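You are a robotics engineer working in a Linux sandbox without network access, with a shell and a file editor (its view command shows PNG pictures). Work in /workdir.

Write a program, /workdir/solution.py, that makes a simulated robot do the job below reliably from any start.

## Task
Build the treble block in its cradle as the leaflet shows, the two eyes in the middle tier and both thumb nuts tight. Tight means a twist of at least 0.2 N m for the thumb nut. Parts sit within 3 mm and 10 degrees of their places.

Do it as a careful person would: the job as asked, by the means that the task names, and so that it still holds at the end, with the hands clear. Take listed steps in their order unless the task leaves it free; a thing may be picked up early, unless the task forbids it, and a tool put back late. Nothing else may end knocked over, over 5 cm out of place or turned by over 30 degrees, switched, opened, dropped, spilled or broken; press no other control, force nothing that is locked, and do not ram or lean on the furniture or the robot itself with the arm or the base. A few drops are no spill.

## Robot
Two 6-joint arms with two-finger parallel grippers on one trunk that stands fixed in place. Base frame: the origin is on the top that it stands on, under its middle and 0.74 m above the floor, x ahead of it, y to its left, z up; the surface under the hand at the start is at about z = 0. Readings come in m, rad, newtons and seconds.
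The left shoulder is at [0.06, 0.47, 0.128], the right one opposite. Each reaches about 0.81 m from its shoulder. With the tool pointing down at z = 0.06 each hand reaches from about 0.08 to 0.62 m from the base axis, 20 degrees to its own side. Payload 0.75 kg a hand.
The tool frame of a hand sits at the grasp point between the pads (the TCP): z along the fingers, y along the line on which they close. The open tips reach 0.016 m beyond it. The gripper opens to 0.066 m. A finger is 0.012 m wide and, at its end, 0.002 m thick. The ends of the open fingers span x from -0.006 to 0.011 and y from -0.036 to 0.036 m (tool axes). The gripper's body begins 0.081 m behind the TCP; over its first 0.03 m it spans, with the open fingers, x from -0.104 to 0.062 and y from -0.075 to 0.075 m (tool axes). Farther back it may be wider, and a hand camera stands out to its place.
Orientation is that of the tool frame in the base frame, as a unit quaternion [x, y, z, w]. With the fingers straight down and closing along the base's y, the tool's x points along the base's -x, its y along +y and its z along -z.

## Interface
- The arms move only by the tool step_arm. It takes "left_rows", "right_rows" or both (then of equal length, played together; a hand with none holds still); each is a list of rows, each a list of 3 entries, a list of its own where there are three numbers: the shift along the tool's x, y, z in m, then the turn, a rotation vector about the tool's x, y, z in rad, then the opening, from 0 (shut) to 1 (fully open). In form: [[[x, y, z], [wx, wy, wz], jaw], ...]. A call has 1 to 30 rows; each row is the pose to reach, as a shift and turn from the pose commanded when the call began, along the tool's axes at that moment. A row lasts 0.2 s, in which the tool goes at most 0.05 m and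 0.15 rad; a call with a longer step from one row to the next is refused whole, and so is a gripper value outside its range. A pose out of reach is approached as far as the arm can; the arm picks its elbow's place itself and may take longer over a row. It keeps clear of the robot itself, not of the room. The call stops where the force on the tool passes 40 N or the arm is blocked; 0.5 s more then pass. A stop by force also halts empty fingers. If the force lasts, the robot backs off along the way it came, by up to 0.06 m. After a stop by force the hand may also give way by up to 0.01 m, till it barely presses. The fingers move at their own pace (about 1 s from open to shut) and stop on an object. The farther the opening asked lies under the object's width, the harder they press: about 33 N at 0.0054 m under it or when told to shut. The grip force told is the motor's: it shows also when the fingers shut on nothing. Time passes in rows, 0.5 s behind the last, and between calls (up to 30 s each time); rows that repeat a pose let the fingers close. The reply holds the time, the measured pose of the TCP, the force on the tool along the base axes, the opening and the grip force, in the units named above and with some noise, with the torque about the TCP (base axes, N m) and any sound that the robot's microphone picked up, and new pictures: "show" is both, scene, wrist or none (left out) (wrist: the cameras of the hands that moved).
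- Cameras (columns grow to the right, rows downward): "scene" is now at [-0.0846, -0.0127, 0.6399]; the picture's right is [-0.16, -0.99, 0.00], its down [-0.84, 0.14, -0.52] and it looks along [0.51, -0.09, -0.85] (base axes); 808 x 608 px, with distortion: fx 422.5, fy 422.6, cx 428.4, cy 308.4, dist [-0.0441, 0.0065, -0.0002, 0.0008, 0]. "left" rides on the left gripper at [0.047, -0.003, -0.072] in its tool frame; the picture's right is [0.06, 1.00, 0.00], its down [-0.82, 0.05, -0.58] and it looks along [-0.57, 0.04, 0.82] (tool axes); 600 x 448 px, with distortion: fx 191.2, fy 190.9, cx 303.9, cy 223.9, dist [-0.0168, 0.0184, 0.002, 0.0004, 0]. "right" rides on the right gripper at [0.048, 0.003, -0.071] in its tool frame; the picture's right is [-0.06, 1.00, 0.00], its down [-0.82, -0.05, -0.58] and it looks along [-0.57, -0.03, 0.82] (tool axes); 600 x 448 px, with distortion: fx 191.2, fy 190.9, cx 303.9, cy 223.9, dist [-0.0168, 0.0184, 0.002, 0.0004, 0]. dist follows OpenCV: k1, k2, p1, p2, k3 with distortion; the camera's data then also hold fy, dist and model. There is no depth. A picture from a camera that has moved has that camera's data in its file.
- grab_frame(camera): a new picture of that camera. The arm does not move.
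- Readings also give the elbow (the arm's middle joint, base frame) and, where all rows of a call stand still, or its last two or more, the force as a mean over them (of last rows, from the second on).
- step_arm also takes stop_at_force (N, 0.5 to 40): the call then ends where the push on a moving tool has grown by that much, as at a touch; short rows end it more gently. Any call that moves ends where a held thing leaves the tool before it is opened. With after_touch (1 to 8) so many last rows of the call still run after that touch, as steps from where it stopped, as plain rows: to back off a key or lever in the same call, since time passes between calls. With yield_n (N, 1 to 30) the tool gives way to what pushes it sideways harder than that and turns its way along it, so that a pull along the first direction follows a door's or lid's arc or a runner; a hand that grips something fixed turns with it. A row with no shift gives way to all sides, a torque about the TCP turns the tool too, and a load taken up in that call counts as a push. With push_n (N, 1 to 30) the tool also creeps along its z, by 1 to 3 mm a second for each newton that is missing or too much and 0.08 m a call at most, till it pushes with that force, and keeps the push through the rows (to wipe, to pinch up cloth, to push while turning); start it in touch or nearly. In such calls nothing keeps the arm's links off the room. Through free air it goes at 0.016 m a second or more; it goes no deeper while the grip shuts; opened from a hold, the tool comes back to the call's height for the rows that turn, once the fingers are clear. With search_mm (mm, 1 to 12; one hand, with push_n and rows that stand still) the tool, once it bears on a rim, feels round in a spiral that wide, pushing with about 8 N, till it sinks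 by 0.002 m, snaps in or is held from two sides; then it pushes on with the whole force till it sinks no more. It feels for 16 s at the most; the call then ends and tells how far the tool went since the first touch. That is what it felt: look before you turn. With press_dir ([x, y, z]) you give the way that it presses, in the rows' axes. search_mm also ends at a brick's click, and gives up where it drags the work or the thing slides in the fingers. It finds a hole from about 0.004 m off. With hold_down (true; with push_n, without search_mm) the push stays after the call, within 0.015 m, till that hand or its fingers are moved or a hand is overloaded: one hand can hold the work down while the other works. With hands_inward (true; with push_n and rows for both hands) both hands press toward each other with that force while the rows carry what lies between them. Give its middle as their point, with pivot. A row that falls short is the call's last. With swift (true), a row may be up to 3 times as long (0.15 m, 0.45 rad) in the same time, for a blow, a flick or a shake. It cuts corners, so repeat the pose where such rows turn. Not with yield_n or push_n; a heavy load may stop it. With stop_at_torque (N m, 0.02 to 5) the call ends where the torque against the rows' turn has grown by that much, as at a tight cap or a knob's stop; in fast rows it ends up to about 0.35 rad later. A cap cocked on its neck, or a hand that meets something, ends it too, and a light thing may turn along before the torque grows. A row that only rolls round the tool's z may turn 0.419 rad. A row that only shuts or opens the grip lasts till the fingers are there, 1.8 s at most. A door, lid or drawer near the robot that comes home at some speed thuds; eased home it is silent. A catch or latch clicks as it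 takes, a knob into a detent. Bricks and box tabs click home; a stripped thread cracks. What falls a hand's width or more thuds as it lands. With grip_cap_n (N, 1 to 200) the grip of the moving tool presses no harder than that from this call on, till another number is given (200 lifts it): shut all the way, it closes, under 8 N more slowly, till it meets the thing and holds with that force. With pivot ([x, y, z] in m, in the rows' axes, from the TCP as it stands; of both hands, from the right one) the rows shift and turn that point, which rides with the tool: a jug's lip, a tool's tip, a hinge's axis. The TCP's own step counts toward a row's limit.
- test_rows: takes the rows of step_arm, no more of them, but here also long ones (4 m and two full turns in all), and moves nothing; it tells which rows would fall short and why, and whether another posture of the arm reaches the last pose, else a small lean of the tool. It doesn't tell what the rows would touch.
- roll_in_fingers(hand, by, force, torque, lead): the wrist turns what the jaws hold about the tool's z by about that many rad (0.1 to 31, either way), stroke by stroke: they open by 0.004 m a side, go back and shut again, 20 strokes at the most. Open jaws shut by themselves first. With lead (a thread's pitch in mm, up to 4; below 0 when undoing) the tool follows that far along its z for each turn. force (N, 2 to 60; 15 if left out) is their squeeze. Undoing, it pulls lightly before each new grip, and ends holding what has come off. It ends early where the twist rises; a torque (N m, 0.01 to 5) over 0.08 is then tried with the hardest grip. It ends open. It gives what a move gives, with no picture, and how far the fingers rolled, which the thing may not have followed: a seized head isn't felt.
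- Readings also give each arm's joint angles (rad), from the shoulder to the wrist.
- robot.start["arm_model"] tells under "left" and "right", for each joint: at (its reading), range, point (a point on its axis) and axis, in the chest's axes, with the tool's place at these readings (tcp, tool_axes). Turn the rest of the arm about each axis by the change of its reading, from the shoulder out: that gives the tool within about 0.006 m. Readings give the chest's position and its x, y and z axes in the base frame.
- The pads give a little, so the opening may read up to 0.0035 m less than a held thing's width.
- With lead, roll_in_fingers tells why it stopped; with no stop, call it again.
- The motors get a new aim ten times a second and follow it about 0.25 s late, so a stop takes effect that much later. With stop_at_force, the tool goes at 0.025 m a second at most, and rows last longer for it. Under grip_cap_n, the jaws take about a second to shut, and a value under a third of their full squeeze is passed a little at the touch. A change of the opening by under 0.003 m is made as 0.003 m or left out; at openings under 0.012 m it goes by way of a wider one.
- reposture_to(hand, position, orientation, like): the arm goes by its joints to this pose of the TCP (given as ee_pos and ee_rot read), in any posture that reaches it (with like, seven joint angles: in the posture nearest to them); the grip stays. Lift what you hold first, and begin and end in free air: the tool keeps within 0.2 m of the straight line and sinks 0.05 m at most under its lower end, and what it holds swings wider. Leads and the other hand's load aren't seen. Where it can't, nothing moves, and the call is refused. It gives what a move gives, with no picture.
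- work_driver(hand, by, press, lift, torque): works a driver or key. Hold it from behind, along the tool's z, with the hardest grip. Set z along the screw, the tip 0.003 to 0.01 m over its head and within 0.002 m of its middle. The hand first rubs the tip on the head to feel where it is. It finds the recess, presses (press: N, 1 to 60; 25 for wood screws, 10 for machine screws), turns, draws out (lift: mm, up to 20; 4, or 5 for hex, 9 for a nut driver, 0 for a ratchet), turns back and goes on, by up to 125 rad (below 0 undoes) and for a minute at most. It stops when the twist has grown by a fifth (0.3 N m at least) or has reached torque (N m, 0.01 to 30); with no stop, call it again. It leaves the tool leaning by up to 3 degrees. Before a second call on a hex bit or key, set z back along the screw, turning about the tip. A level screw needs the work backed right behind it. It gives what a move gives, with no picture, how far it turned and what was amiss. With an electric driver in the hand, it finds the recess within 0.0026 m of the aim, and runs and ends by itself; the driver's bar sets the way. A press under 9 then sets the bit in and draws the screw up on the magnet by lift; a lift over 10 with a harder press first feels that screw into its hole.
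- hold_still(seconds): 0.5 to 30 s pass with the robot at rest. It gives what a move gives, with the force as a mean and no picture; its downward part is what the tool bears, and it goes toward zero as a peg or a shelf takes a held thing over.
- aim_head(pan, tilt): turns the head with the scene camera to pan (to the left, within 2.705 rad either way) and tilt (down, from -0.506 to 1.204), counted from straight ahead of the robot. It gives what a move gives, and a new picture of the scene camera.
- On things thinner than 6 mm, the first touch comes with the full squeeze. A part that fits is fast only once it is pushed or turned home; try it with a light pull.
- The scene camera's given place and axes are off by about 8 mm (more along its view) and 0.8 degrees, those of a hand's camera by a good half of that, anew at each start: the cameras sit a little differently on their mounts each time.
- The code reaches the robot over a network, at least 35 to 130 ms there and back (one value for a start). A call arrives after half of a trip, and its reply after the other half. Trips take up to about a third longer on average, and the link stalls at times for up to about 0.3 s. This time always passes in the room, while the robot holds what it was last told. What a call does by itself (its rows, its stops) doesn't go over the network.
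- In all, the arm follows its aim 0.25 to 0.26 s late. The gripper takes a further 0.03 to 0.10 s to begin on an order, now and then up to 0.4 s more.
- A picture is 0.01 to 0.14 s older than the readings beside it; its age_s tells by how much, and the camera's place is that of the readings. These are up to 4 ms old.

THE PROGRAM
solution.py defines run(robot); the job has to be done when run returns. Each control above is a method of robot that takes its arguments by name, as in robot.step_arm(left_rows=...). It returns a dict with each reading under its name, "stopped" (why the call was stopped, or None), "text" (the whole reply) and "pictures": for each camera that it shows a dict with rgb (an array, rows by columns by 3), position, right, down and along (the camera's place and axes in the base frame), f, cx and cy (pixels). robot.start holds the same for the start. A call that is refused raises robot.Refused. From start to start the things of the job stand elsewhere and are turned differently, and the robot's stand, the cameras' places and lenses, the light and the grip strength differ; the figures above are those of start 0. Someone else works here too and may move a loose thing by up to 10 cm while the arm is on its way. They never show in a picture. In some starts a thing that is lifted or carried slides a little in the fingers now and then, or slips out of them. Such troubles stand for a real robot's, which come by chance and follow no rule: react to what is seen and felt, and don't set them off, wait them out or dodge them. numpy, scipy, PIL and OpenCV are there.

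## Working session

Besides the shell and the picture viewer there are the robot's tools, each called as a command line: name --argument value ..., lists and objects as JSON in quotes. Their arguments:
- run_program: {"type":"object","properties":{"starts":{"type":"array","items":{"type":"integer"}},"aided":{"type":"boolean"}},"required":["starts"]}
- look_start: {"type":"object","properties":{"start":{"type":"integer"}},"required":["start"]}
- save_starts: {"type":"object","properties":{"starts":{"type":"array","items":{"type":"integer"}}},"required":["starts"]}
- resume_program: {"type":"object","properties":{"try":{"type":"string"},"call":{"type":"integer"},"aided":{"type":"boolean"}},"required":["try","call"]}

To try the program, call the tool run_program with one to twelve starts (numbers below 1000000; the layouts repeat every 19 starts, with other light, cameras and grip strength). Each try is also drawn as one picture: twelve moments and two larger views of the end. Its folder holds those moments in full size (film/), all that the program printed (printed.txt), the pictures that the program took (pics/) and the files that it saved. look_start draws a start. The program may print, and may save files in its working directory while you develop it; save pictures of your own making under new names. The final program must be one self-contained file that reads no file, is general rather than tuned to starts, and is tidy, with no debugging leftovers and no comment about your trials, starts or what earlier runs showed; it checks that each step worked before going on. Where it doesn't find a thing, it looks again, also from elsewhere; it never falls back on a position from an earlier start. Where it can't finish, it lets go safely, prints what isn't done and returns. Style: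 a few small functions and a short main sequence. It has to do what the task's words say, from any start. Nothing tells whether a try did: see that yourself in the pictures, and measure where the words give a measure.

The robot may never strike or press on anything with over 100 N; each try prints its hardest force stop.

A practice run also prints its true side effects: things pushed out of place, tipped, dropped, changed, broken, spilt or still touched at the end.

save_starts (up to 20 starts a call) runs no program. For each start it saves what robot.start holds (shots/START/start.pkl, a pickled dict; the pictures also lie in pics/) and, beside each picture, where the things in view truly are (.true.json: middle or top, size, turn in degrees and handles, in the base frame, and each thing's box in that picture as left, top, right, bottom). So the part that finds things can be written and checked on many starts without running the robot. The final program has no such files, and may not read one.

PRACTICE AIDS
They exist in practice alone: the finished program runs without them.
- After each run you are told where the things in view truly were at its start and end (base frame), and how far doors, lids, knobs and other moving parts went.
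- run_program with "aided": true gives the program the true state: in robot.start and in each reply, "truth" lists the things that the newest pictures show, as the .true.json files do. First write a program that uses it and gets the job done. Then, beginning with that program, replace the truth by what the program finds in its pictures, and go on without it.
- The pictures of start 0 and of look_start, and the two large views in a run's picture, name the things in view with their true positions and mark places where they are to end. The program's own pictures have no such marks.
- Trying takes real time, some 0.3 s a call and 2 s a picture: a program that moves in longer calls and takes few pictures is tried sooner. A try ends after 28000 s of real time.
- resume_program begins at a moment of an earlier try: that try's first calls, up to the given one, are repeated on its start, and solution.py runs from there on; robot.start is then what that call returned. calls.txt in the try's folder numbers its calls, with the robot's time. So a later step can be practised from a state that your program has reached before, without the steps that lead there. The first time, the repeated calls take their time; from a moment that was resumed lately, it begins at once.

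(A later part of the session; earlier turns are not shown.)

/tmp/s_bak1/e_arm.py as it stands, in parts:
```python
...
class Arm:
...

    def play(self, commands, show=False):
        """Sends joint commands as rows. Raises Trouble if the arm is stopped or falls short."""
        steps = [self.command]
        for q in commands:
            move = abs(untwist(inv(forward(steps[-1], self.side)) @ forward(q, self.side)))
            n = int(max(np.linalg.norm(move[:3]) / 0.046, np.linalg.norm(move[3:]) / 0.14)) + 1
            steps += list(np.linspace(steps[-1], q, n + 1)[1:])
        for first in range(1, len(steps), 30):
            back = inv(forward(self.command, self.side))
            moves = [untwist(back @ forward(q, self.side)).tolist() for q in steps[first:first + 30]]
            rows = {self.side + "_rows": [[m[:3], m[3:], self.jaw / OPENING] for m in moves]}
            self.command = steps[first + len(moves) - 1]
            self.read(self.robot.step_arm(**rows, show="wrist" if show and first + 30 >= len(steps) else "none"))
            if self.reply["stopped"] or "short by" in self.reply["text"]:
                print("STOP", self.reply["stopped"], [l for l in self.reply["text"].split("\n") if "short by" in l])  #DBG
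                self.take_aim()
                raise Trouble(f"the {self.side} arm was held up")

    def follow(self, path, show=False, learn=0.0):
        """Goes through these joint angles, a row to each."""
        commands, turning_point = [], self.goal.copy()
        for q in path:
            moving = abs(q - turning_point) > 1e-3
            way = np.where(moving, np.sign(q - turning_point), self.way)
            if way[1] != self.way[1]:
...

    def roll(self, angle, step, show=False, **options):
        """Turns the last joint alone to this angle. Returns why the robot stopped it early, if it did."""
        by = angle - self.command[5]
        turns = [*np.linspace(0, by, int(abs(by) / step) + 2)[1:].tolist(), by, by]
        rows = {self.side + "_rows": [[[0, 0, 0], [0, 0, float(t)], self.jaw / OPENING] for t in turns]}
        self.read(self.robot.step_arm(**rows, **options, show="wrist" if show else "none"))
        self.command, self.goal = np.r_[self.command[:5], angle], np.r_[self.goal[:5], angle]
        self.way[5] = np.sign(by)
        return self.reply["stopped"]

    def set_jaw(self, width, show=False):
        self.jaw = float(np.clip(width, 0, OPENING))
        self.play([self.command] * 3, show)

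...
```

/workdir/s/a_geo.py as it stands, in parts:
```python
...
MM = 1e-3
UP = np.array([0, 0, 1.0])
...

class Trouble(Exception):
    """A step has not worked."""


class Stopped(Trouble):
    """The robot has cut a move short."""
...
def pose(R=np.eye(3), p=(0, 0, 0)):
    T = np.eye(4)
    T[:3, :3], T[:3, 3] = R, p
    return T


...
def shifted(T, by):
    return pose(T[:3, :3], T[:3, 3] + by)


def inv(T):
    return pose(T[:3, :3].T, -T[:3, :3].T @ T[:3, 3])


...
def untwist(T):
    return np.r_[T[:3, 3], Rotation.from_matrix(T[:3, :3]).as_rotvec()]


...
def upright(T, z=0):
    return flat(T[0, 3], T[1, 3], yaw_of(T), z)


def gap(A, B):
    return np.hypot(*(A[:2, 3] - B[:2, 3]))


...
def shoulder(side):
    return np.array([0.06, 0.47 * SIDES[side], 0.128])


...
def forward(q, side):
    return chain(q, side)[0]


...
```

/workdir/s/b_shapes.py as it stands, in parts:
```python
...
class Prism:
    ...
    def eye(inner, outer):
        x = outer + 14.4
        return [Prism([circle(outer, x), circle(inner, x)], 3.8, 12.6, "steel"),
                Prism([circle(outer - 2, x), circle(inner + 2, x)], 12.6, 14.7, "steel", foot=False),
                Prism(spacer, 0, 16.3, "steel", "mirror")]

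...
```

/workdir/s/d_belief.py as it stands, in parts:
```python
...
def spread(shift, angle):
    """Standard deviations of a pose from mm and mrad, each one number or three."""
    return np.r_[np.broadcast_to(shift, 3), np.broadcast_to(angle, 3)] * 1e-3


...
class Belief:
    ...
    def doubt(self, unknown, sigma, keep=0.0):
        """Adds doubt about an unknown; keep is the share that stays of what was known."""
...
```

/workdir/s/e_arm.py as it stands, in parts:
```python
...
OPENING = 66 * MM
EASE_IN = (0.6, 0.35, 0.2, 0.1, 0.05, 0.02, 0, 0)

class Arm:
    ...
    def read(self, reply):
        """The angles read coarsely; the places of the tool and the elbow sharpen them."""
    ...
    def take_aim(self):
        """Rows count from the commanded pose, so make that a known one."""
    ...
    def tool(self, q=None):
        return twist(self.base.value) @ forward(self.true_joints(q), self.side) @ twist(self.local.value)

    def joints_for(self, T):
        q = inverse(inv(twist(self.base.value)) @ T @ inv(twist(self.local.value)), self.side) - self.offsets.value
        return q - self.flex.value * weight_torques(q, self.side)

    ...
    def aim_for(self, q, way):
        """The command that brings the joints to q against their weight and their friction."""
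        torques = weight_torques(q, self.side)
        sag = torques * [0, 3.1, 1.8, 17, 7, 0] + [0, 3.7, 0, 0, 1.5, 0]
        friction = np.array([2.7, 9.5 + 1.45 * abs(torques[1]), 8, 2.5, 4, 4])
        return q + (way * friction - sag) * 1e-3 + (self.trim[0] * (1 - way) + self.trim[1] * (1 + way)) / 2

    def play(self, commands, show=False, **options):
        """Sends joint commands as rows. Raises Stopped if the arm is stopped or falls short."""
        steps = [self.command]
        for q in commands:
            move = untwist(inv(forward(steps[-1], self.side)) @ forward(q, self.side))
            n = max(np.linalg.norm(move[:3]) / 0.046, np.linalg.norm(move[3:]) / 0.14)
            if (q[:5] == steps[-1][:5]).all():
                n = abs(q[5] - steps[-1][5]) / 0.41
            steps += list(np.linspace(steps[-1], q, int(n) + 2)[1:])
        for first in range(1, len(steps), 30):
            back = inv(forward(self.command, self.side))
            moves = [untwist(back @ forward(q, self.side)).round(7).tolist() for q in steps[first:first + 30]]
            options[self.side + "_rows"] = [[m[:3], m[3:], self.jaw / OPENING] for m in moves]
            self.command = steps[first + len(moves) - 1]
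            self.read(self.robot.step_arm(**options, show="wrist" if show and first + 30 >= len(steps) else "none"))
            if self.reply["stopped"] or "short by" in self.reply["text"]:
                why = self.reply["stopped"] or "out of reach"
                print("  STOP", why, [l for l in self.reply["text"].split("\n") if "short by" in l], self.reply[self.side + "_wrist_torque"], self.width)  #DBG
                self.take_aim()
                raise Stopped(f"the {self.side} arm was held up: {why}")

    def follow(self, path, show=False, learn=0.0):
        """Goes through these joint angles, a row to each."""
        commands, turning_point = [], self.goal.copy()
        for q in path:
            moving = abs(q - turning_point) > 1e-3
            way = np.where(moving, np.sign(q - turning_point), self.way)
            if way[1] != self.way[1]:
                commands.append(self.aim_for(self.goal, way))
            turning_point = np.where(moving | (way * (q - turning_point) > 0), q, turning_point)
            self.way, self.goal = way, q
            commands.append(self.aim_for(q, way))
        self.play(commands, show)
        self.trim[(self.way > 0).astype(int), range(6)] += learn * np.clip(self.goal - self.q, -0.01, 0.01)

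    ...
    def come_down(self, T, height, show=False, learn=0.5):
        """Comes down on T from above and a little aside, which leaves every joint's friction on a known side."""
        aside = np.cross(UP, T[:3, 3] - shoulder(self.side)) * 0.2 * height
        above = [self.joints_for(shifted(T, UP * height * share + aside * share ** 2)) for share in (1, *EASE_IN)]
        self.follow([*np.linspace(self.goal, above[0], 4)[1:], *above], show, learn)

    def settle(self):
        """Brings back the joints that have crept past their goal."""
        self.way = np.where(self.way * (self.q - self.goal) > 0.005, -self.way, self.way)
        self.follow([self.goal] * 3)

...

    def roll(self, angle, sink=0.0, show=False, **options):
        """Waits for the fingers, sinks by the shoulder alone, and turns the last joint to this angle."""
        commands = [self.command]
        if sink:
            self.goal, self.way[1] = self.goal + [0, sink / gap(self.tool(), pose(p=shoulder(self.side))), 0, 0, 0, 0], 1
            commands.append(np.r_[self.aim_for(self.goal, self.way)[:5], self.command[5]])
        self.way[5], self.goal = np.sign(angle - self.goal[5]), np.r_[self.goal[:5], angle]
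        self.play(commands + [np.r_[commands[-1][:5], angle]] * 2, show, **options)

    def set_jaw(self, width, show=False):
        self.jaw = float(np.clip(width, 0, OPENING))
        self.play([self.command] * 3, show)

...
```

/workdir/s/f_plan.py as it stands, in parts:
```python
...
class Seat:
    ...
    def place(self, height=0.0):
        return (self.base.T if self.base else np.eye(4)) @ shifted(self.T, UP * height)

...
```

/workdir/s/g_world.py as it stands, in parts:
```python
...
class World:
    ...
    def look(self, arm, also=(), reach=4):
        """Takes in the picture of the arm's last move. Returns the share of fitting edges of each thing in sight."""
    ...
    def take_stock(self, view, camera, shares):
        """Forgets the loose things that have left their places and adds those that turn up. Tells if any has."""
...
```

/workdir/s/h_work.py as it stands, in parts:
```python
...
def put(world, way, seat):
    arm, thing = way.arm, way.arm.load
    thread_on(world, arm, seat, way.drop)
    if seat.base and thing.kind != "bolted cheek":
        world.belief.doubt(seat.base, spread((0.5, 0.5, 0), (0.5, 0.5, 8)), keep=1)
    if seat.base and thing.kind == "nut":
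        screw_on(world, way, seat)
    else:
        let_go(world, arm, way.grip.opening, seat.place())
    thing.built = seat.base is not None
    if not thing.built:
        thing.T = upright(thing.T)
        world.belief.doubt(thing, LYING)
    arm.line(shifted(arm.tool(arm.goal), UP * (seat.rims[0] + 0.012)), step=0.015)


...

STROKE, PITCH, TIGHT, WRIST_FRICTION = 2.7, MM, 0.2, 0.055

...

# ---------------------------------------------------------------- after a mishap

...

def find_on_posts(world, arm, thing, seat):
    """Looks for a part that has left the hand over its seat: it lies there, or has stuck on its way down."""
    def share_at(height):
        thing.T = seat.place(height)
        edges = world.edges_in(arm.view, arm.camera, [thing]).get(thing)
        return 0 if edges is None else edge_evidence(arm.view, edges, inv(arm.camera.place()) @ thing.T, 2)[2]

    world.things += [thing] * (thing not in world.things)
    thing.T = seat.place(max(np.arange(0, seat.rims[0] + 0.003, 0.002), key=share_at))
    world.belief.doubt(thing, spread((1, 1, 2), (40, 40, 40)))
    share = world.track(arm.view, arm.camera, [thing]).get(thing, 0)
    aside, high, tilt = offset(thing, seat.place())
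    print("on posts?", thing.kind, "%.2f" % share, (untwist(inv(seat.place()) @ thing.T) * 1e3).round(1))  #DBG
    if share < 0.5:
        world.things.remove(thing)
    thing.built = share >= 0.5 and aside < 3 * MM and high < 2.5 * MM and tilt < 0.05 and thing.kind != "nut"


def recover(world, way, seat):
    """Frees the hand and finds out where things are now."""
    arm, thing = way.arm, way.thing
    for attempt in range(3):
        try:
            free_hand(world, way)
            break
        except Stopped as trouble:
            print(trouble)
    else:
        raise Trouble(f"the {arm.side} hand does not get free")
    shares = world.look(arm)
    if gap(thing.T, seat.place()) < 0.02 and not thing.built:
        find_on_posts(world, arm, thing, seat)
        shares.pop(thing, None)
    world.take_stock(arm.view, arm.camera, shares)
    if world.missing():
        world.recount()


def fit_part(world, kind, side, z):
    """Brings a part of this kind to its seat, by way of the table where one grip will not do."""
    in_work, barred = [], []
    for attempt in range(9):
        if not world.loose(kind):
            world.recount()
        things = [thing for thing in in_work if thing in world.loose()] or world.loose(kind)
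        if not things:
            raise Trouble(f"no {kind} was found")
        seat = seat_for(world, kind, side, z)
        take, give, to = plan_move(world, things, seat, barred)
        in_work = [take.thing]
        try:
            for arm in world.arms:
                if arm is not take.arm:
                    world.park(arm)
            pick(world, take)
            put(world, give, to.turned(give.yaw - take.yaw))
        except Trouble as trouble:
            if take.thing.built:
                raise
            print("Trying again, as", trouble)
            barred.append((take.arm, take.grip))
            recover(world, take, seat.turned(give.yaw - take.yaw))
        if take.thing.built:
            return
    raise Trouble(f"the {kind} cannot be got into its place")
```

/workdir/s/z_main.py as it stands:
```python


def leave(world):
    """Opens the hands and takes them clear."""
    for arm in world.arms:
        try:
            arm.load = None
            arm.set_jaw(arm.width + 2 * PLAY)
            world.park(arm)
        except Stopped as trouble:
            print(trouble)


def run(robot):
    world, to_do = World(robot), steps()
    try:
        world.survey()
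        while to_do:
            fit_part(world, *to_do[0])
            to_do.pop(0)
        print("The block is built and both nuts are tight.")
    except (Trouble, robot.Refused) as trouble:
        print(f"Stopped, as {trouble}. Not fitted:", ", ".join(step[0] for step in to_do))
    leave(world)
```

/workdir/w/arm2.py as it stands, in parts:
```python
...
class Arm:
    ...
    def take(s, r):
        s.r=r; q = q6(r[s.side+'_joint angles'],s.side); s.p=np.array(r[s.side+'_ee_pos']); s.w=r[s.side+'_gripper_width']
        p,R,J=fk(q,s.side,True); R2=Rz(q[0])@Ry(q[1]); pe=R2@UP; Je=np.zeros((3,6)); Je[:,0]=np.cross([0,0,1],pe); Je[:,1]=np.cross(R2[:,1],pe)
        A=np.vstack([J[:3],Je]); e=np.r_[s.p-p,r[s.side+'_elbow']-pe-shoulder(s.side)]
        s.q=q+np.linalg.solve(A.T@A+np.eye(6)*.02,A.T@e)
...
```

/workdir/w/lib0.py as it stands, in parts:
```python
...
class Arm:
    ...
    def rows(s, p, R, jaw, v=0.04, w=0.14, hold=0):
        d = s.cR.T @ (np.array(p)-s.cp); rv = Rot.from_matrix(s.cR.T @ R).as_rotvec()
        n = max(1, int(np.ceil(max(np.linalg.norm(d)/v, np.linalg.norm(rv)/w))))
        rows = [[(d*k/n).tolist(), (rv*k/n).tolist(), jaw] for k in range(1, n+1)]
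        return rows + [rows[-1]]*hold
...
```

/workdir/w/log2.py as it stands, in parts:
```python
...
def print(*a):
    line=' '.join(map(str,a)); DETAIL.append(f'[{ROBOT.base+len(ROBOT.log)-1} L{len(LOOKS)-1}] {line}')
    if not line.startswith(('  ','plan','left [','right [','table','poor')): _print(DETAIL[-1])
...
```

```bash
cd /workdir && python3 - <<'P'
def sub(f,a,b):
    s=open(f).read(); assert s.count(a)==1,(f,a,s.count(a)); open(f,'w').write(s.replace(a,b))
def between(f,a,b,new):
    s=open(f).read(); i=s.index(a); j=s.index(b,i) if b else len(s); open(f,'w').write(s[:i]+new+s[j:])
between('s/e_arm.py','    def play','    def follow','''    def play(self, commands, show=False):
        """Sends joint commands as rows."""
        steps = [self.command]
        for q in commands:
            move = untwist(inv(forward(steps[-1], self.side)) @ forward(q, self.side))
            n = int(max(np.linalg.norm(move[:3]) / 0.046, np.linalg.norm(move[3:]) / 0.14)) + 1
            steps += list(np.linspace(steps[-1], q, n + 1)[1:])
        for first in range(1, len(steps), 30):
            back, part = inv(forward(self.command, self.side)), steps[first:first + 30]
            self.send([untwist(back @ forward(q, self.side)) for q in part], part[-1], show and first + 30 >= len(steps))

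    def send(self, moves, command, show, **options):
        """One call of the robot. Raises Stopped if the arm is stopped or falls short."""
        options[self.side + "_rows"] = [[m[:3].tolist(), m[3:].tolist(), self.jaw / OPENING] for m in moves]
        self.read(self.robot.step_arm(**options, show="wrist" if show else "none"))
        self.command = command
        if self.reply["stopped"] or "short by" in self.reply["text"]:
            why = self.reply["stopped"] or "out of reach"
            print("  STOP", why, [l for l in self.reply["text"].split("\\n") if "short by" in l], self.reply[self.side + "_wrist_torque"], self.width)  #DBG
            self.take_aim()
            raise Stopped(f"the {self.side} arm was held up: {why}")

''')
between('s/e_arm.py','    def roll','    def set_jaw','''    def roll(self, angle, step, show=False, **options):
        """Waits for the fingers, then turns the last joint alone to this angle, by rows of one step."""
        by = angle - self.command[5]
        turns = [*np.linspace(0, by, int(abs(by) / step) + 2), by]
        self.way[5], self.goal = np.sign(by), np.r_[self.goal[:5], angle]
        self.send(np.outer(turns, np.eye(6)[5]), np.r_[self.command[:5], angle], show, **options)

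    def sink(self, depth):
        """Goes down by the shoulder alone."""
        self.goal, self.way[1] = self.goal + np.eye(6)[1] * depth / gap(self.tool(), pose(p=shoulder(self.side))), 1
        self.play([self.aim_for(self.goal, self.way)])

''')
between('s/h_work.py','STROKE, PITCH','# ---------------------------------------------------------------- after a mishap','''STROKE, TIGHT, WRIST_FRICTION = 2.7, 0.2, 0.055


def grip_anew(world, way, nut):
    """Opens the fingers, turns the wrist back, and centres the hand on the nut, which has to be in sight."""
    arm = way.arm
    arm.jaw = way.grip.opening
    arm.roll(-STROKE, 0.41, show=True)
    world.belief.doubt(nut, spread((0.6, 0.6, 1), (5, 5, 0)), keep=1)
    share = world.look(arm, reach=6).get(nut, 0)
    miss = arm.tool()[:3, 3] - nut.T[:3, 3] - UP * way.grip.tool[2, 3]
    print("  regrip", (miss / MM).round(1), "share %.2f" % share, "z %.1f" % (nut.T[2, 3] / MM))  #DBG
    if np.hypot(*miss[:2]) > 1.5 * MM or abs(miss[2]) > 2.5 * MM:
        arm.come_down(pose(arm.tool(arm.goal)[:3, :3], arm.tool()[:3, 3] - miss), 0.006)
        if arm.way[1] < 0:
            arm.settle()
    return share > 0.35


def run_down(arm, run):
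    """One stroke of the wrist, slower near the end of the thread. Returns the twist that has ended it, or 0."""
    arm.sink(MM if run > 1.5 * MM else 1.5 * MM)
    arm.jaw = 0
    try:
        arm.roll(STROKE, 0.41 if run < 3 * MM else 0.21, stop_at_torque=0.75 * TIGHT)
    except Stopped:
        return 0.75 * TIGHT
    return 0


def tighten(arm):
    """Turns on slowly till the fingers slip. Returns the twist that they have put on the nut."""
    arm.jaw, twists = 0, []
    for _ in range(6):
        arm.roll(arm.command[5] + 0.04, 0.05)
        twists.append(-np.dot(arm.reply[arm.side + "_wrist_torque"], arm.tool()[:3, 2]) - WRIST_FRICTION)
        print("  twist %.2f lag %.0f w %.1f" % (twists[-1], (arm.command[5] - arm.q[5]) * 1e3, arm.width / MM), (arm.tool()[:3, 3] / MM).round(1), arm.reply[arm.side + "_grasp_force"])  #DBG
    return np.mean(sorted(twists)[-3:])


def screw_on(world, way, nut, seat):
    """Runs a nut that sits on its stud down the thread, stroke by stroke, and tightens it."""
    arm, torque = way.arm, 0
    nut.T = upright(nut.place(), nut.place()[2, 3])
    nut.holder = arm.load = None
    world.belief.doubt(nut, spread(1, (10, 10, 0)))
    for stroke in range(18):
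        run = seat.place()[2, 3] - nut.T[2, 3]
        if torque > TIGHT / 2 and run > 3 * MM:
            torque = tighten(arm)
        elif stroke or arm.jaw == 0:
            torque = run_down(arm, run)
        print("  stroke", stroke, "%.2f" % torque, "q %.2f lag %.0f w %.1f" % (arm.q[5], (arm.command[5] - arm.q[5]) * 1e3, arm.width / MM), arm.reply[arm.side + "_contact_force"], arm.reply[arm.side + "_wrist_torque"])  #DBG
        if torque > 1.1 * TIGHT:
            print("tight after", stroke, "%.1f %.2f" % (run / MM, torque))  #DBG
            arm.set_jaw(way.grip.opening)
            return
        felt = abs(arm.width - way.grip.width) < 4 * MM
        if not grip_anew(world, way, nut) and not felt:
            raise Trouble("the nut is not on its stud")
    raise Failure("the nut does not get tight")


''')
sub('s/a_geo.py','''class Trouble(Exception):
    """A step has not worked."""
''','''class Failure(Exception):
    """The job cannot be finished."""


class Trouble(Failure):
    """A step has not worked, but may be tried again."""
''')
sub('s/z_main.py','except (Trouble, robot.Refused)','except (Failure, robot.Refused)')
sub('s/h_work.py','screw_on(world, way, seat)\n    else','screw_on(world, way, thing, seat)\n    else')
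sub('s/h_work.py','''    thing.built = share >= 0.5 and aside < 3 * MM and high < 2.5 * MM and tilt < 0.05 and thing.kind != "nut"
''','''    elif thing.kind == "nut":
        screw_on(world, way, thing, seat)
        thing.built = True
    else:
        thing.built = aside < 3 * MM and high < 2.5 * MM and tilt < 0.05
''')
sub('s/h_work.py','''def find_on_posts(world, arm, thing, seat):
    """Looks for a part that has left the hand over its seat: it lies there, or has stuck on its way down."""
''','''def find_on_posts(world, way, seat):
    """Looks for a part that has left the hand over its seat: it lies there, or has stuck on its way down."""
    arm, thing = way.arm, way.thing

''')
sub('s/h_work.py','''    if gap(thing.T, seat.place()) < 0.02 and not thing.built:
        find_on_posts(world, arm, thing, seat)
        shares.pop(thing, None)
    world.take_stock(arm.view, arm.camera, shares)
''','''    if gap(thing.T, seat.place()) < 0.02 and not thing.built:
        find_on_posts(world, way, seat)
    else:
        world.take_stock(arm.view, arm.camera, shares)
''')
sub('s/h_work.py','''            if take.thing.built:
                raise
''','')
P
./mk from 023 16
```

```text
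023_start12 call 361
```

resume_program --try "023_start12" --call 361

```text
start 12: the program ran to its end; ended at 1657 s after 128 calls; force stops 0; side effects: none; picture: runs/027_start12/film.png
truly, at the start (base frame, m): bolted cheek middle [0.411, 0.312, 0.054], turned -59.0 degrees; wooden spacer middle [0.382, 0.135, 0.009], turned 63.0 degrees; wooden spacer middle [0.46, 0.127, 0.009], turned -17.0 degrees; sheave bush middle [0.123, -0.33, 0.008], turned 162.0 degrees; block sheave middle [0.424, -0.203, 0.008], turned 44.0 degrees; block partition middle [0.148, -0.051, 0.005], turned -136.0 degrees; large eye spacer middle [0.255, 0.265, 0.009], turned -91.0 degrees; small eye spacer middle [0.211, 0.483, 0.009], turned -100.0 degrees; sheave bush middle [0.258, -0.257, 0.008], turned -106.0 degrees; block sheave middle [0.447, -0.056, 0.008], turned 67.0 degrees; block partition middle [0.48, -0.305, 0.005], turned -158.0 degrees; wooden spacer middle [0.162, 0.059, 0.009], turned 71.0 degrees; wooden spacer middle [0.101, 0.314, 0.009], turned -4.0 degrees; sheave bush middle [0.381, 0.047, 0.008], turned 140.0 degrees; block sheave middle [0.269, -0.098, 0.008], turned 109.0 degrees; strapped cheek middle [0.175, 0.165, 0.007], turned 16.0 degrees
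truly, at the end (base frame, m): bolted cheek middle [0.29, 0.029, 0.066], turned -91.0 degrees; wooden spacer middle [0.291, 0.078, 0.086], turned 89.0 degrees; wooden spacer middle [0.289, -0.019, 0.086], turned -91.0 degrees; block sheave middle [0.29, 0.03, 0.032], turned 72.0 degrees; block partition middle [0.29, 0.029, 0.046], turned -91.0 degrees; large eye spacer middle [0.289, -0.039, 0.059], turned -91.0 degrees; small eye spacer middle [0.291, 0.091, 0.059], turned 90.0 degrees; block sheave middle [0.29, 0.03, 0.086], turned 79.0 degrees; block partition middle [0.29, 0.03, 0.073], turned -91.0 degrees; wooden spacer middle [0.291, 0.078, 0.032], turned 89.0 degrees; wooden spacer middle [0.289, -0.019, 0.032], turned -91.0 degrees; block sheave middle [0.289, 0.03, 0.059], turned 125.0 degrees; strapped cheek middle [0.29, 0.029, 0.102], turned -91.0 degrees; thumb nut middle [0.29, -0.016, 0.115], turned -17.0 degrees; thumb nut middle [0.291, 0.075, 0.115], turned 67.0 degrees
[426 L21] tight after 8 5.2 0.23
[447 L32] wiggle nut 0 5.0 [ 0.5  0.3 -0.1  0.5 -4.9  4.6] [-0.1 -4.8  2.4]
[483 L40] tight after 8 4.3 0.30
[485 L40] The block is built and both nuts are tight.
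real 800 cpu 8
```

```bash
cd /workdir && sed -n 16,120p runs/027_start12/detail.txt | cut -c1-150
```

```text
[386 L10]   in hand [ 0.3  0.3  0.4  0.9 -1.9 -0.8]
[388 L12]   line 11 [-1.9  0.9  0.8 -2.3  3.7  0.5] 0.82
[389 L13]   line 11 [-0.4 -0.5 -0.6  6.3 -2.5 -3.7] 0.82
[390 L13]   lower 0 [ 0.4  0.1  0.6 -2.1 -1.9 -3.3] [ 6.2 -8.2 14.9]
[392 L13]   stroke 0 0.00 q 2.69 lag 5 w 24.6 [-2.7, 4.7, 4.5] [-0.17, -0.14, 0.04]
[393 L14]   regrip [-1.   0.1 -6.4] share 0.76 z 114.8
[396 L14]   stroke 1 0.00 q 2.69 lag 9 w 24.8 [-1.4, 1.2, 2.0] [-0.04, -0.09, 0.06]
[397 L15]   regrip [-0.9  0.6 -4. ] share 0.69 z 114.5
[400 L15]   stroke 2 0.00 q 2.69 lag 9 w 23.9 [-3.9, 8.1, -0.9] [-0.3, -0.17, 0.06]
[401 L16]   regrip [-0.5 -0.1 -2.5] share 0.83 z 113.3
[404 L16]   stroke 3 0.00 q 2.69 lag 12 w 24.4 [1.6, -1.3, 2.0] [-0.07, 0.02, 0.07]
[405 L17]   regrip [-0.4 -0.  -2. ] share 0.81 z 112.2
[407 L17]   stroke 4 0.00 q 2.69 lag 5 w 24.5 [-0.6, 1.5, 1.5] [-0.11, -0.13, 0.08]
[408 L18]   regrip [-0.5 -0.2 -2.5] share 0.79 z 111.3
[411 L18]   stroke 5 0.00 q 2.69 lag 10 w 24.4 [5.6, -8.7, 8.8] [0.49, 0.06, 0.06]
[412 L19]   regrip [-0.8 -0.1 -1.6] share 0.74 z 110.7
[414 L19]   stroke 6 0.00 q 2.69 lag 9 w 23.9 [1.2, -1.1, 3.3] [0.38, -0.03, 0.1]
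[415 L20]   regrip [-0.9  0.2 -2.5] share 0.74 z 109.9
[418 L20]   STOP stopped in row 18 (left hand): the torque grew by the amount asked; the commanded pose is now the measured one [] [-0.25, -0.16, -0.2
[419 L20]   stroke 7 0.15 q 0.50 lag 3 w 23.9 [0.7, 0.0, -0.3] [-0.07, 0.09, 0.04]
[420 L21]   regrip [-0.1 -0.5 -1.3] share 0.75 z 109.3
[421 L21]   twist 0.07 lag 10 w 24.1 [291.4  77.1 128.1] 33.0
[422 L21]   twist 0.17 lag 19 w 23.9 [291.5  77.1 128.1] 33.1
[423 L21]   twist 0.21 lag 22 w 23.9 [291.7  77.1 128. ] 33.6
[424 L21]   twist 0.16 lag 13 w 23.9 [292.   77.3 128. ] 32.9
[425 L21]   twist 0.27 lag 22 w 23.9 [292.2  77.3 128. ] 32.9
[426 L21]   twist 0.21 lag 18 w 23.9 [292.3  77.3 128. ] 33.4
[426 L21]   stroke 8 0.23 q -2.48 lag 18 w 23.9 [-1.9, 3.7, -0.9] [-0.2, -0.34, 0.26]
[426 L21] tight after 8 5.2 0.23
[428 L21]   STEP 17 nut
[428 L21] plan nut 0.7 right direct w 25 lean -0 drop 0 take 0.4 put 0.3 [ 0.24 -0.37]
[433 L22]   pick [-1.6  0.9 -1. ] share 0.83
[434 L23]   pick [-2.1 -0.7 -0.4] share 0.70
[435 L24]   pick [-0.8 -0.2 -1. ] share 0.69
[436 L24]   width 24.1 of 25.2 33.0
[437 L25]   in hand [ 0.7  0.9  1.1 -0.9 -1.3 -3.7]
[440 L27]   line 11 [ 0.4  0.8  1.4 -0.3 -4.8 -3.5] 0.79
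[441 L28]   line 11 [-1.2  0.7  6.4  3.1 -8.8  1.1] 0.83
[442 L29]   line 11 [-1.1 -0.3  1.   3.8 -5.9  2.3] 0.84
[443 L30]   line 11 [-1.5 -0.3  5.1  1.  -7.  -0.1] 0.79
[444 L31]   line 11 [  0.9  -0.4   8.1   9.  -11.3  -1.9] 0.81
[445 L31]   lower 0 [ 1.3 -0.1  5.6  6.  -6.9  0. ] [ 5.9 12.7 17. ]
[446 L31]   settle [ 1.4  0.5  5.   9.2 -8.1 -0.1] [3.3 8.3 7.6]
[447 L32] wiggle nut 0 5.0 [ 0.5  0.3 -0.1  0.5 -4.9  4.6] [-0.1 -4.8  2.4]
[449 L32]   stroke 0 0.00 q 2.69 lag 7 w 24.1 [-1.2, -8.0, -1.2] [0.2, -0.23, 0.1]
[450 L33]   regrip [-2.8  0.6 -5.1] share 0.75 z 114.9
[453 L33]   stroke 1 0.00 q 2.69 lag 7 w 24.1 [-3.1, -5.3, 0.7] [0.21, -0.17, 0.07]
[454 L34]   regrip [ 0.3 -0.2 -3.5] share 0.75 z 114.2
[457 L34]   stroke 2 0.00 q 2.70 lag 3 w 24.8 [-4.0, -8.3, 1.4] [-0.03, 0.13, 0.1]
[458 L35]   regrip [-0.2 -1.3 -5.6] share 0.69 z 113.4
[461 L35]   stroke 3 0.00 q 2.70 lag 2 w 24.4 [-2.1, -3.9, 1.1] [0.23, 0.06, 0.05]
[462 L36]   regrip [-0.1 -0.4 -2.4] share 0.73 z 112.7
[464 L36]   stroke 4 0.00 q 2.70 lag 3 w 24.1 [-5.1, -9.9, 0.6] [0.05, 0.07, 0.09]
[465 L37]   regrip [ 0.4 -0.5 -3.7] share 0.70 z 111.7
[468 L37]   stroke 5 0.00 q 2.69 lag 9 w 24.4 [-4.5, -7.4, 0.2] [0.3, -0.1, 0.06]
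[469 L38]   regrip [-0.  -0.4 -2.8] share 0.70 z 111.5
[472 L38]   stroke 6 0.00 q 2.69 lag 9 w 24.4 [6.0, 13.4, 5.7] [-0.26, 0.29, 0.04]
[473 L39]   regrip [ 0.1 -0.8 -2.3] share 0.70 z 110.5
[475 L39]   STOP stopped in row 18 (right hand): the torque grew by the amount asked; the commanded pose is now the measured one [] [-0.41, -0.04, -0.
[476 L39]   stroke 7 0.15 q 0.64 lag 3 w 24.8 [0.3, 0.1, -0.5] [-0.2, -0.18, 0.0]
[477 L40]   regrip [ 1.2 -0.  -1.5] share 0.78 z 110.1
[478 L40]   twist 0.20 lag 19 w 24.2 [292.  -15.6 128.5] 33.1
[479 L40]   twist 0.22 lag 21 w 24.2 [291.9 -15.6 128.5] 33.2
[480 L40]   twist 0.27 lag 24 w 24.2 [291.9 -15.6 128.6] 32.1
[481 L40]   twist 0.30 lag 26 w 24.2 [291.8 -15.7 128.5] 33.4
[482 L40]   twist 0.26 lag 27 w 24.2 [291.8 -15.7 128.6] 33.4
[483 L40]   twist 0.33 lag 32 w 24.4 [292.2 -15.6 128.3] 33.2
[483 L40]   stroke 8 0.30 q -2.49 lag 32 w 24.4 [5.5, 10.5, 7.6] [-0.4, 0.11, 0.39]
[483 L40] tight after 8 4.3 0.30
[485 L40] The block is built and both nuts are tight.
```

View /workdir/runs/027_start12/film.png

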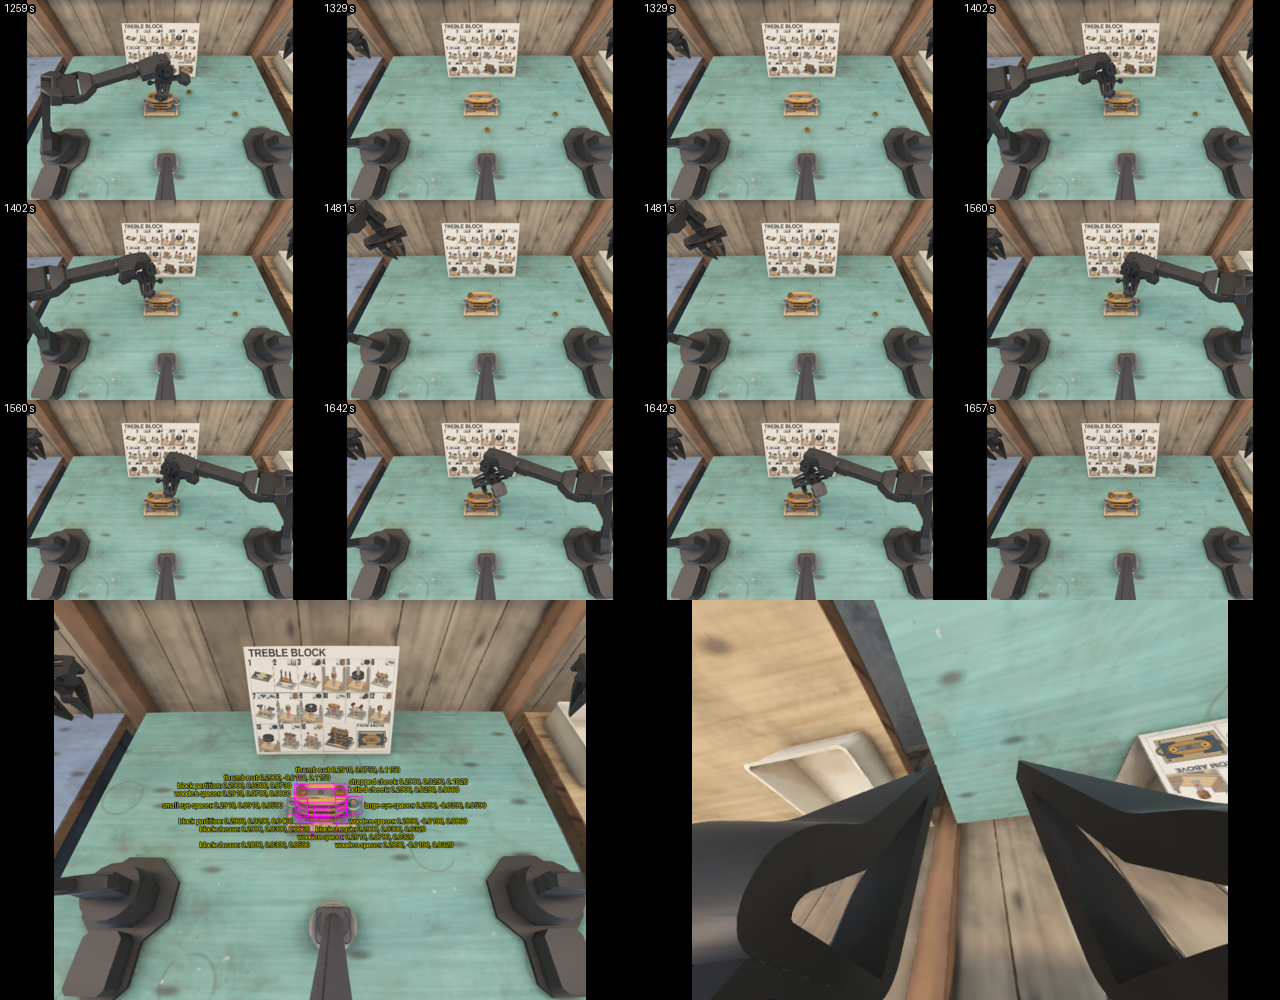

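```bash
cd /workdir && python3 - <<'P'
def sub(f,a,b):
    s=open(f).read(); assert s.count(a)==1,(f,a,s.count(a)); open(f,'w').write(s.replace(a,b))
def between(f,a,b,new):
    s=open(f).read(); i=s.index(a); j=s.index(b,i) if b else len(s); open(f,'w').write(s[:i]+new+s[j:])
sub('s/e_arm.py','''        above = [self.joints_for(shifted(T, UP * height * share + aside * share ** 2)) for share in (1, *EASE_IN)]
''','''        above = np.array([self.joints_for(shifted(T, UP * height * share + aside * share ** 2)) for share in EASE_IN])
        above[:, 1] = np.minimum(above[:, 1], above[-1, 1] - height * EASE_IN)
''')
sub('s/e_arm.py','EASE_IN = (0.6, 0.35, 0.2, 0.1, 0.05, 0.02, 0, 0)','EASE_IN = np.array([1, 0.6, 0.35, 0.2, 0.1, 0.05, 0.02, 0, 0])')
sub('s/e_arm.py','''        """Goes down by the shoulder alone."""''','''        """Waits for the fingers, then goes down by the shoulder alone."""''')
sub('s/e_arm.py','self.play([self.aim_for(self.goal, self.way)])','self.play([self.command, self.aim_for(self.goal, self.way)])')
between('s/h_work.py','STROKE, TIGHT','# ---------------------------------------------------------------- after a mishap','''STROKE, TIGHT, WRIST_FRICTION = 2.7, 0.2, 0.055


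def grip_anew(world, way, nut, angle):
    """Opens the fingers, turns the wrist back, and centres the hand on the nut. Tells if the nut is in sight."""
    arm = way.arm
    arm.jaw = way.grip.opening
    arm.roll(angle, 0.41, show=True)
    world.belief.doubt(nut, spread((0.6, 0.6, 1), (5, 5, 0)), keep=1)
    share = world.look(arm, reach=6).get(nut, 0)
    miss = arm.tool()[:3, 3] - nut.T[:3, 3] - UP * way.grip.tool[2, 3]
    print("  regrip", (miss / MM).round(1), "share %.2f" % share, "z %.1f" % (nut.T[2, 3] / MM))  #DBG
    if np.hypot(*miss[:2]) > 1.5 * MM or abs(miss[2]) > 2.5 * MM:
        arm.come_down(pose(arm.tool(arm.goal)[:3, :3], arm.tool()[:3, 3] - miss), 0.006)
    return share > 0.35


def run_down(arm, run):
    """One stroke of the wrist, slower near the end of the thread. Tells if a twist has ended it."""
    arm.jaw = 0
    arm.sink(0.7 * MM if run > 0.5 * MM else 2 * MM)
    try:
        arm.roll(STROKE, 0.41 if run < 2.8 * MM else 0.21, stop_at_torque=0.75 * TIGHT)
    except Stopped:
        return True
    return False


def tighten(arm):
    """Turns on slowly till the fingers slip. Returns the twist that they have put on the nut."""
    arm.jaw, twists = 0, []
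    for _ in range(7):
        arm.roll(arm.command[5] + 0.04, 0.05)
        twists.append(-np.dot(arm.reply[arm.side + "_wrist_torque"], arm.tool()[:3, 2]) - WRIST_FRICTION)
        print("  twist %.2f lag %.0f w %.1f" % (twists[-1], (arm.command[5] - arm.q[5]) * 1e3, arm.width / MM), (arm.tool()[:3, 3] / MM).round(1), arm.reply[arm.side + "_grasp_force"])  #DBG
    return np.convolve(twists, np.ones(3) / 3, "valid").max()


def screw_on(world, way, nut, seat):
    """Runs a nut that sits on its stud down the thread, stroke by stroke, and tightens it."""
    arm, resists, twists = way.arm, False, [0]
    nut.T = upright(nut.place(), nut.place()[2, 3])
    nut.holder = arm.load = None
    world.belief.doubt(nut, spread(1, (10, 10, 0)))
    for stroke in range(20):
        if arm.jaw > 0 or stroke:
            felt = abs(arm.width - way.grip.width) < 4 * MM
            if not grip_anew(world, way, nut, 0.17 * len(twists) - 0.17 - STROKE) and not felt:
                raise Trouble("the nut is not on its stud")
        run = seat.place()[2, 3] - nut.T[2, 3]
        if resists and run > 2.5 * MM:
            twists.append(tighten(arm))
            resists = twists[-1] > TIGHT / 2
        else:
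            resists = run_down(arm, run)
        print("  stroke", stroke, resists, "q %.2f lag %.0f w %.1f" % (arm.q[5], (arm.command[5] - arm.q[5]) * 1e3, arm.width / MM), arm.reply[arm.side + "_contact_force"], arm.reply[arm.side + "_wrist_torque"])  #DBG
        if max(twists) > TIGHT * (1.4 if len(twists) < 5 else 1.1):
            print("tight after", stroke, "%.1f" % (run / MM), np.round(twists[1:], 2), arm.reply[arm.side + "_grasp_force"])  #DBG
            arm.set_jaw(way.grip.opening)
            return
    raise Failure("the nut does not get tight")


''')
P
./mk; grep -n "EASE_IN" s/*.py
```

```text
s/e_arm.py:5:EASE_IN = np.array([1, 0.6, 0.35, 0.2, 0.1, 0.05, 0.02, 0, 0])
s/e_arm.py:120:        above = np.array([self.joints_for(shifted(T, UP * height * share + aside * share ** 2)) for share in EASE_IN])
s/e_arm.py:121:        above[:, 1] = np.minimum(above[:, 1], above[-1, 1] - height * EASE_IN)
```

run_program --starts '[35,40]'

```text
start 35: the program ran to its end; ended at 1054 s after 304 calls; force stops 0; side effects: none; picture: runs/028_start35/film.png
truly, at the start (base frame, m): bolted cheek middle [0.426, 0.165, 0.054], turned 21.0 degrees; wooden spacer middle [0.277, -0.022, 0.009], turned -178.0 degrees; wooden spacer middle [0.37, 0.266, 0.009], turned 25.0 degrees; sheave bush middle [0.172, -0.353, 0.008], turned 26.0 degrees; block sheave middle [0.111, -0.256, 0.008], turned -141.0 degrees; block partition middle [0.425, -0.301, 0.005], turned -87.0 degrees; large eye spacer middle [0.553, 0.354, 0.009], turned -52.0 degrees; small eye spacer middle [0.113, 0.226, 0.009], turned 101.0 degrees; sheave bush middle [0.362, -0.231, 0.008], turned 166.0 degrees; block sheave middle [0.232, -0.21, 0.008], turned 90.0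 degrees; block partition middle [0.544, -0.257, 0.005], turned -85.0 degrees; wooden spacer middle [0.476, 0.007, 0.009], turned -79.0 degrees; wooden spacer middle [0.224, 0.26, 0.009], turned -95.0 degrees; sheave bush middle [0.622, -0.303, 0.008], turned 75.0 degrees; block sheave middle [0.272, -0.315, 0.008], turned -135.0 degrees; strapped cheek middle [0.221, -0.113, 0.007], turned 165.0 degrees
truly, at the end (base frame, m): bolted cheek middle [0.39, -0.07, 0.066], turned 90.0 degrees; wooden spacer middle [0.39, -0.119, 0.032], turned -88.0 degrees; wooden spacer middle [0.37, 0.266, 0.009], turned 25.0 degrees; sheave bush middle [0.188, -0.363, 0.01], turned 46.0 degrees; block sheave middle [0.111, -0.256, 0.008], turned -141.0 degrees; block partition middle [0.39, -0.07, 0.046], turned -90.0 degrees; large eye spacer middle [0.39, -0.139, 0.059], turned -90.0 degrees; small eye spacer middle [0.39, -0.009, 0.059], turned 90.0 degrees; block sheave middle [0.39, -0.07, 0.032], turned 82.0 degrees; block partition middle [0.544, -0.257, 0.005], turned -85.0 degrees; wooden spacer middle [0.476, 0.007, 0.009], turned -79.0 degrees; wooden spacer middle [0.391, -0.021, 0.032], turned 89.0 degrees; sheave bush middle [0.622, -0.303, 0.008], turned 75.0 degrees; block sheave middle [0.272, -0.315, 0.008], turned -135.0 degrees; strapped cheek middle [0.221, -0.113, 0.007], turned 165.0 degrees; thumb nut middle [0.358, -0.181, 0.007], turned -23.0 degrees
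[34 L-1] add bush [ 0.621 -0.306] 1.42
[90 L23] wiggle wooden spacer 0 5.3 [-0.5  0.8  4.3  3.2  0.  -3.8] [-1.4 -5.3  9.2]
[91 L24] slid? wooden spacer 0.80 0.51 [-0.5 -0.  -0.1 -2.4  9.2 12.4]
[91 L25] wiggle wooden spacer 0 4.3 [ -0.7   0.5   4.   -0.8 -11.9 -22.1] [-3.6 -6.6  7.5]
[145 L47] wiggle partition 0 4.2 [-0.3 -0.4 -0.5 -2.9 -1.6 -0.3] [2.3 2.5 6.3]
[158 L51] Trying again, as the left arm was held up: stopped in row 8 (left hand): the held thing left the tool; the commanded pose is now the measured one
[161 L52] add small eye [0.115 0.187] 1.69
[209 L71] Trying again, as the right arm was held up: stopped in row 5 (right hand): the held thing left the tool; the commanded pose is now the measured one
[212 L72] add bush [ 0.174 -0.367] 1.36
[217 L75] slid? bush 0.46 0.19 [ 0.1 -0.1 -1.7  0.   7.9 -0.1]
[217 L76] Trying again, as the bush has slipped
[225 L77] add bush [ 0.178 -0.368] 1.33
[231 L80] slid? bush 0.46 0.31 [ 0.4 -1.   0.4 -0.4  1.4 -0.2]
[231 L81] Trying again, as the bush has slipped
[236 L82] add bush [ 0.177 -0.369] 1.31
[239 L84] Trying again, as the bush is not where it was
[244 L85] add bush [ 0.179 -0.37 ] 1.25
[248 L87] Trying again, as the bush is not where it was
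[253 L88] add bush [ 0.179 -0.37 ] 1.28
[257 L90] Trying again, as the bush is not where it was
[262 L91] add bush [ 0.179 -0.37 ] 1.24
[266 L93] Trying again, as the bush is not where it was
[271 L94] add bush [ 0.179 -0.37 ] 1.23
[275 L96] Trying again, as the bush is not where it was
[280 L97] add bush [ 0.179 -0.37 ] 1.27
[293 L104] slid? bush 0.64 0.15 [-0.3  0.   0.8  0.  -0.  -0.1]
[293 L105] Trying again, as the bush has slipped
[302 L106] add bush [ 0.187 -0.364] 1.31
[302 L106] Stopped, as the bush cannot be got into its place. Not fitted: bush, sheave, partition, wooden spacer, wooden spacer, bush, sheave, strapped cheek, nut, nut
real 969 cpu 60

start 40: the program ran to its end; ended at 1800 s after 514 calls; force stops 0; side effects: none; picture: runs/028_start40/film.png
truly, at the start (base frame, m): bolted cheek middle [0.524, 0.336, 0.054], turned 15.0 degrees; wooden spacer middle [0.411, 0.388, 0.009], turned -132.0 degrees; wooden spacer middle [0.326, 0.162, 0.009], turned -53.0 degrees; sheave bush middle [0.182, -0.268, 0.008], turned -57.0 degrees; block sheave middle [0.197, -0.029, 0.008], turned 55.0 degrees; block partition middle [0.418, -0.175, 0.005], turned 10.0 degrees; large eye spacer middle [0.292, 0.268, 0.009], turned -47.0 degrees; small eye spacer middle [0.333, 0.493, 0.009], turned 114.0 degrees; sheave bush middle [0.341, -0.07, 0.008], turned 167.0 degrees; block sheave middle [0.511, -0.069, 0.008], turned -48.0 degrees; block partition middle [0.583, -0.282, 0.005], turned -86.0 degrees; wooden spacer middle [0.441, 0.478, 0.009], turned 117.0 degrees; wooden spacer middle [0.244, 0.404, 0.009], turned 120.0 degrees; sheave bush middle [0.264, -0.092, 0.008], turned 142.0 degrees; block sheave middle [0.32,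 -0.339, 0.008], turned -80.0 degrees; strapped cheek middle [0.481, 0.196, 0.007], turned -63.0 degrees
truly, at the end (base frame, m): bolted cheek middle [0.391, 0.031, 0.066], turned 90.0 degrees; wooden spacer middle [0.39, 0.079, 0.032], turned 90.0 degrees; wooden spacer middle [0.391, -0.018, 0.086], turned -90.0 degrees; block sheave middle [0.391, 0.032, 0.032], turned 70.0 degrees; block partition middle [0.391, 0.031, 0.046], turned -90.0 degrees; large eye spacer middle [0.391, -0.037, 0.059], turned -90.0 degrees; small eye spacer middle [0.39, 0.092, 0.059], turned 90.0 degrees; block sheave middle [0.513, -0.066, 0.019], turned -49.0 degrees; block partition middle [0.391, 0.031, 0.073], turned -90.0 degrees; wooden spacer middle [0.391, 0.08, 0.086], turned 90.0 degrees; wooden spacer middle [0.391, -0.018, 0.032], turned -90.0 degrees; block sheave middle [0.391, 0.031, 0.059], turned 164.0 degrees; strapped cheek middle [0.481, 0.196, 0.007], turned -63.0 degrees; thumb nut middle [0.214, -0.395, 0.007], turned 63.0 degrees; thumb nut middle [0.357, -0.438, 0.007], turned -150.0 degrees
tion 14 9.1 [  0.4  -0.3  12.5 -11.5  -6.7   2.2] [16.2 20.2  6.5]
[304 L120] wiggle partition 30 8.8 [  2.   -0.2  14.  -13.9 -13.1  -2.2] [6.8 8.2 1. ]
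[305 L121] wiggle partition 30 14.0 [  2.4  -0.9  17.7 -20.5 -19.1   1. ] [ 9.3 13.7  2.5]
[310 L124] wiggle partition 43 7.0 [  1.9  -1.2   7.6  -9.7 -17.    0.4] [21.7 29.   5.6]
[311 L125] wiggle partition 43 7.6 [  1.9  -1.6  12.1 -14.3 -15.9  -1.2] [ 5.3  6.8 -2.6]
[317 L129] wiggle partition 43 7.0 [  2.2  -0.5  11.6 -12.5 -15.6   1. ] [ 7.5  7.8 -0.8]
[318 L130] wiggle partition 43 11.6 [  1.5  -0.9  11.1 -14.5  -7.1  -0.2] [ 7.2  9.6 -1.5]
[323 L133] wiggle partition 43 3.7 [ 0.   1.1  4.8 -4.1 -4.5  2.9] [ 2.7  2.5 -5.4]
[324 L134] wiggle partition 43 4.8 [  1.8  -0.5  16.2 -18.9 -10.2  -2.7] [5.  4.9 0.6]
[329 L137] wiggle partition 43 5.0 [ 1.4  0.9  4.3 -6.8 -4.6  2.2] [18.9 25.4  4.3]
[330 L138] wiggle partition 43 4.3 [  2.3   0.5  12.2 -10.5 -13.8   2. ] [ -9.4 -12.5  -8.4]
[330 L138] Trying again, as the partition catches on its way down
[335 L139] add partition [ 0.587 -0.285] 1.89
[365 L153] wiggle wooden spacer 33 3.5 [ 1.5 -0.6  3.1 -3.1  4.6 -0.3] [-1.  -0.4 -5.7]
[373 L159] wiggle wooden spacer 20 6.7 [ 0.4  0.  -3.1  6.4 -2.4 -2.5] [-3.5  3.1  0.4]
[427 L183] wiggle sheave 20 3.6 [-2.5  1.7  6.1  6.  -3.3  8. ] [ 5.9 11.6 -1. ]
[428 L184] wiggle sheave 20 6.1 [-1.4  0.7  5.6  9.6 -5.2  1.8] [16.8 26.   3.4]
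[436 L188] slid? sheave 0.73 0.26 [ 0. -0.  0. -0. -0. -0.]
[436 L189] Trying again, as the sheave has slipped
[444 L190] add sheave [ 0.523 -0.07 ] 1.44
[448 L191] Trying again, as the sheave is not where it was
[454 L192] add sheave [ 0.523 -0.07 ] 1.46
[457 L193] Trying again, as the sheave is not where it was
[462 L194] add sheave [ 0.523 -0.07 ] 1.44
[465 L195] Trying again, as the sheave is not where it was
[470 L196] add sheave [ 0.523 -0.07 ] 1.44
[473 L197] Trying again, as the sheave is not where it was
[478 L198] add sheave [ 0.523 -0.07 ] 1.43
[481 L199] Trying again, as the sheave is not where it was
[486 L200] add sheave [ 0.523 -0.07 ] 1.43
[490 L201] Trying again, as the sheave is not where it was
[496 L202] add sheave [ 0.523 -0.07 ] 1.44
[499 L203] Trying again, as the sheave is not where it was
[504 L204] add sheave [ 0.523 -0.07 ] 1.43
[507 L205] Trying again, as the sheave is not where it was
[512 L206] add sheave [ 0.523 -0.07 ] 1.45
[512 L206] Stopped, as the sheave cannot be got into its place. Not fitted: sheave, strapped cheek, nut, nut
real 2035 cpu 84
```

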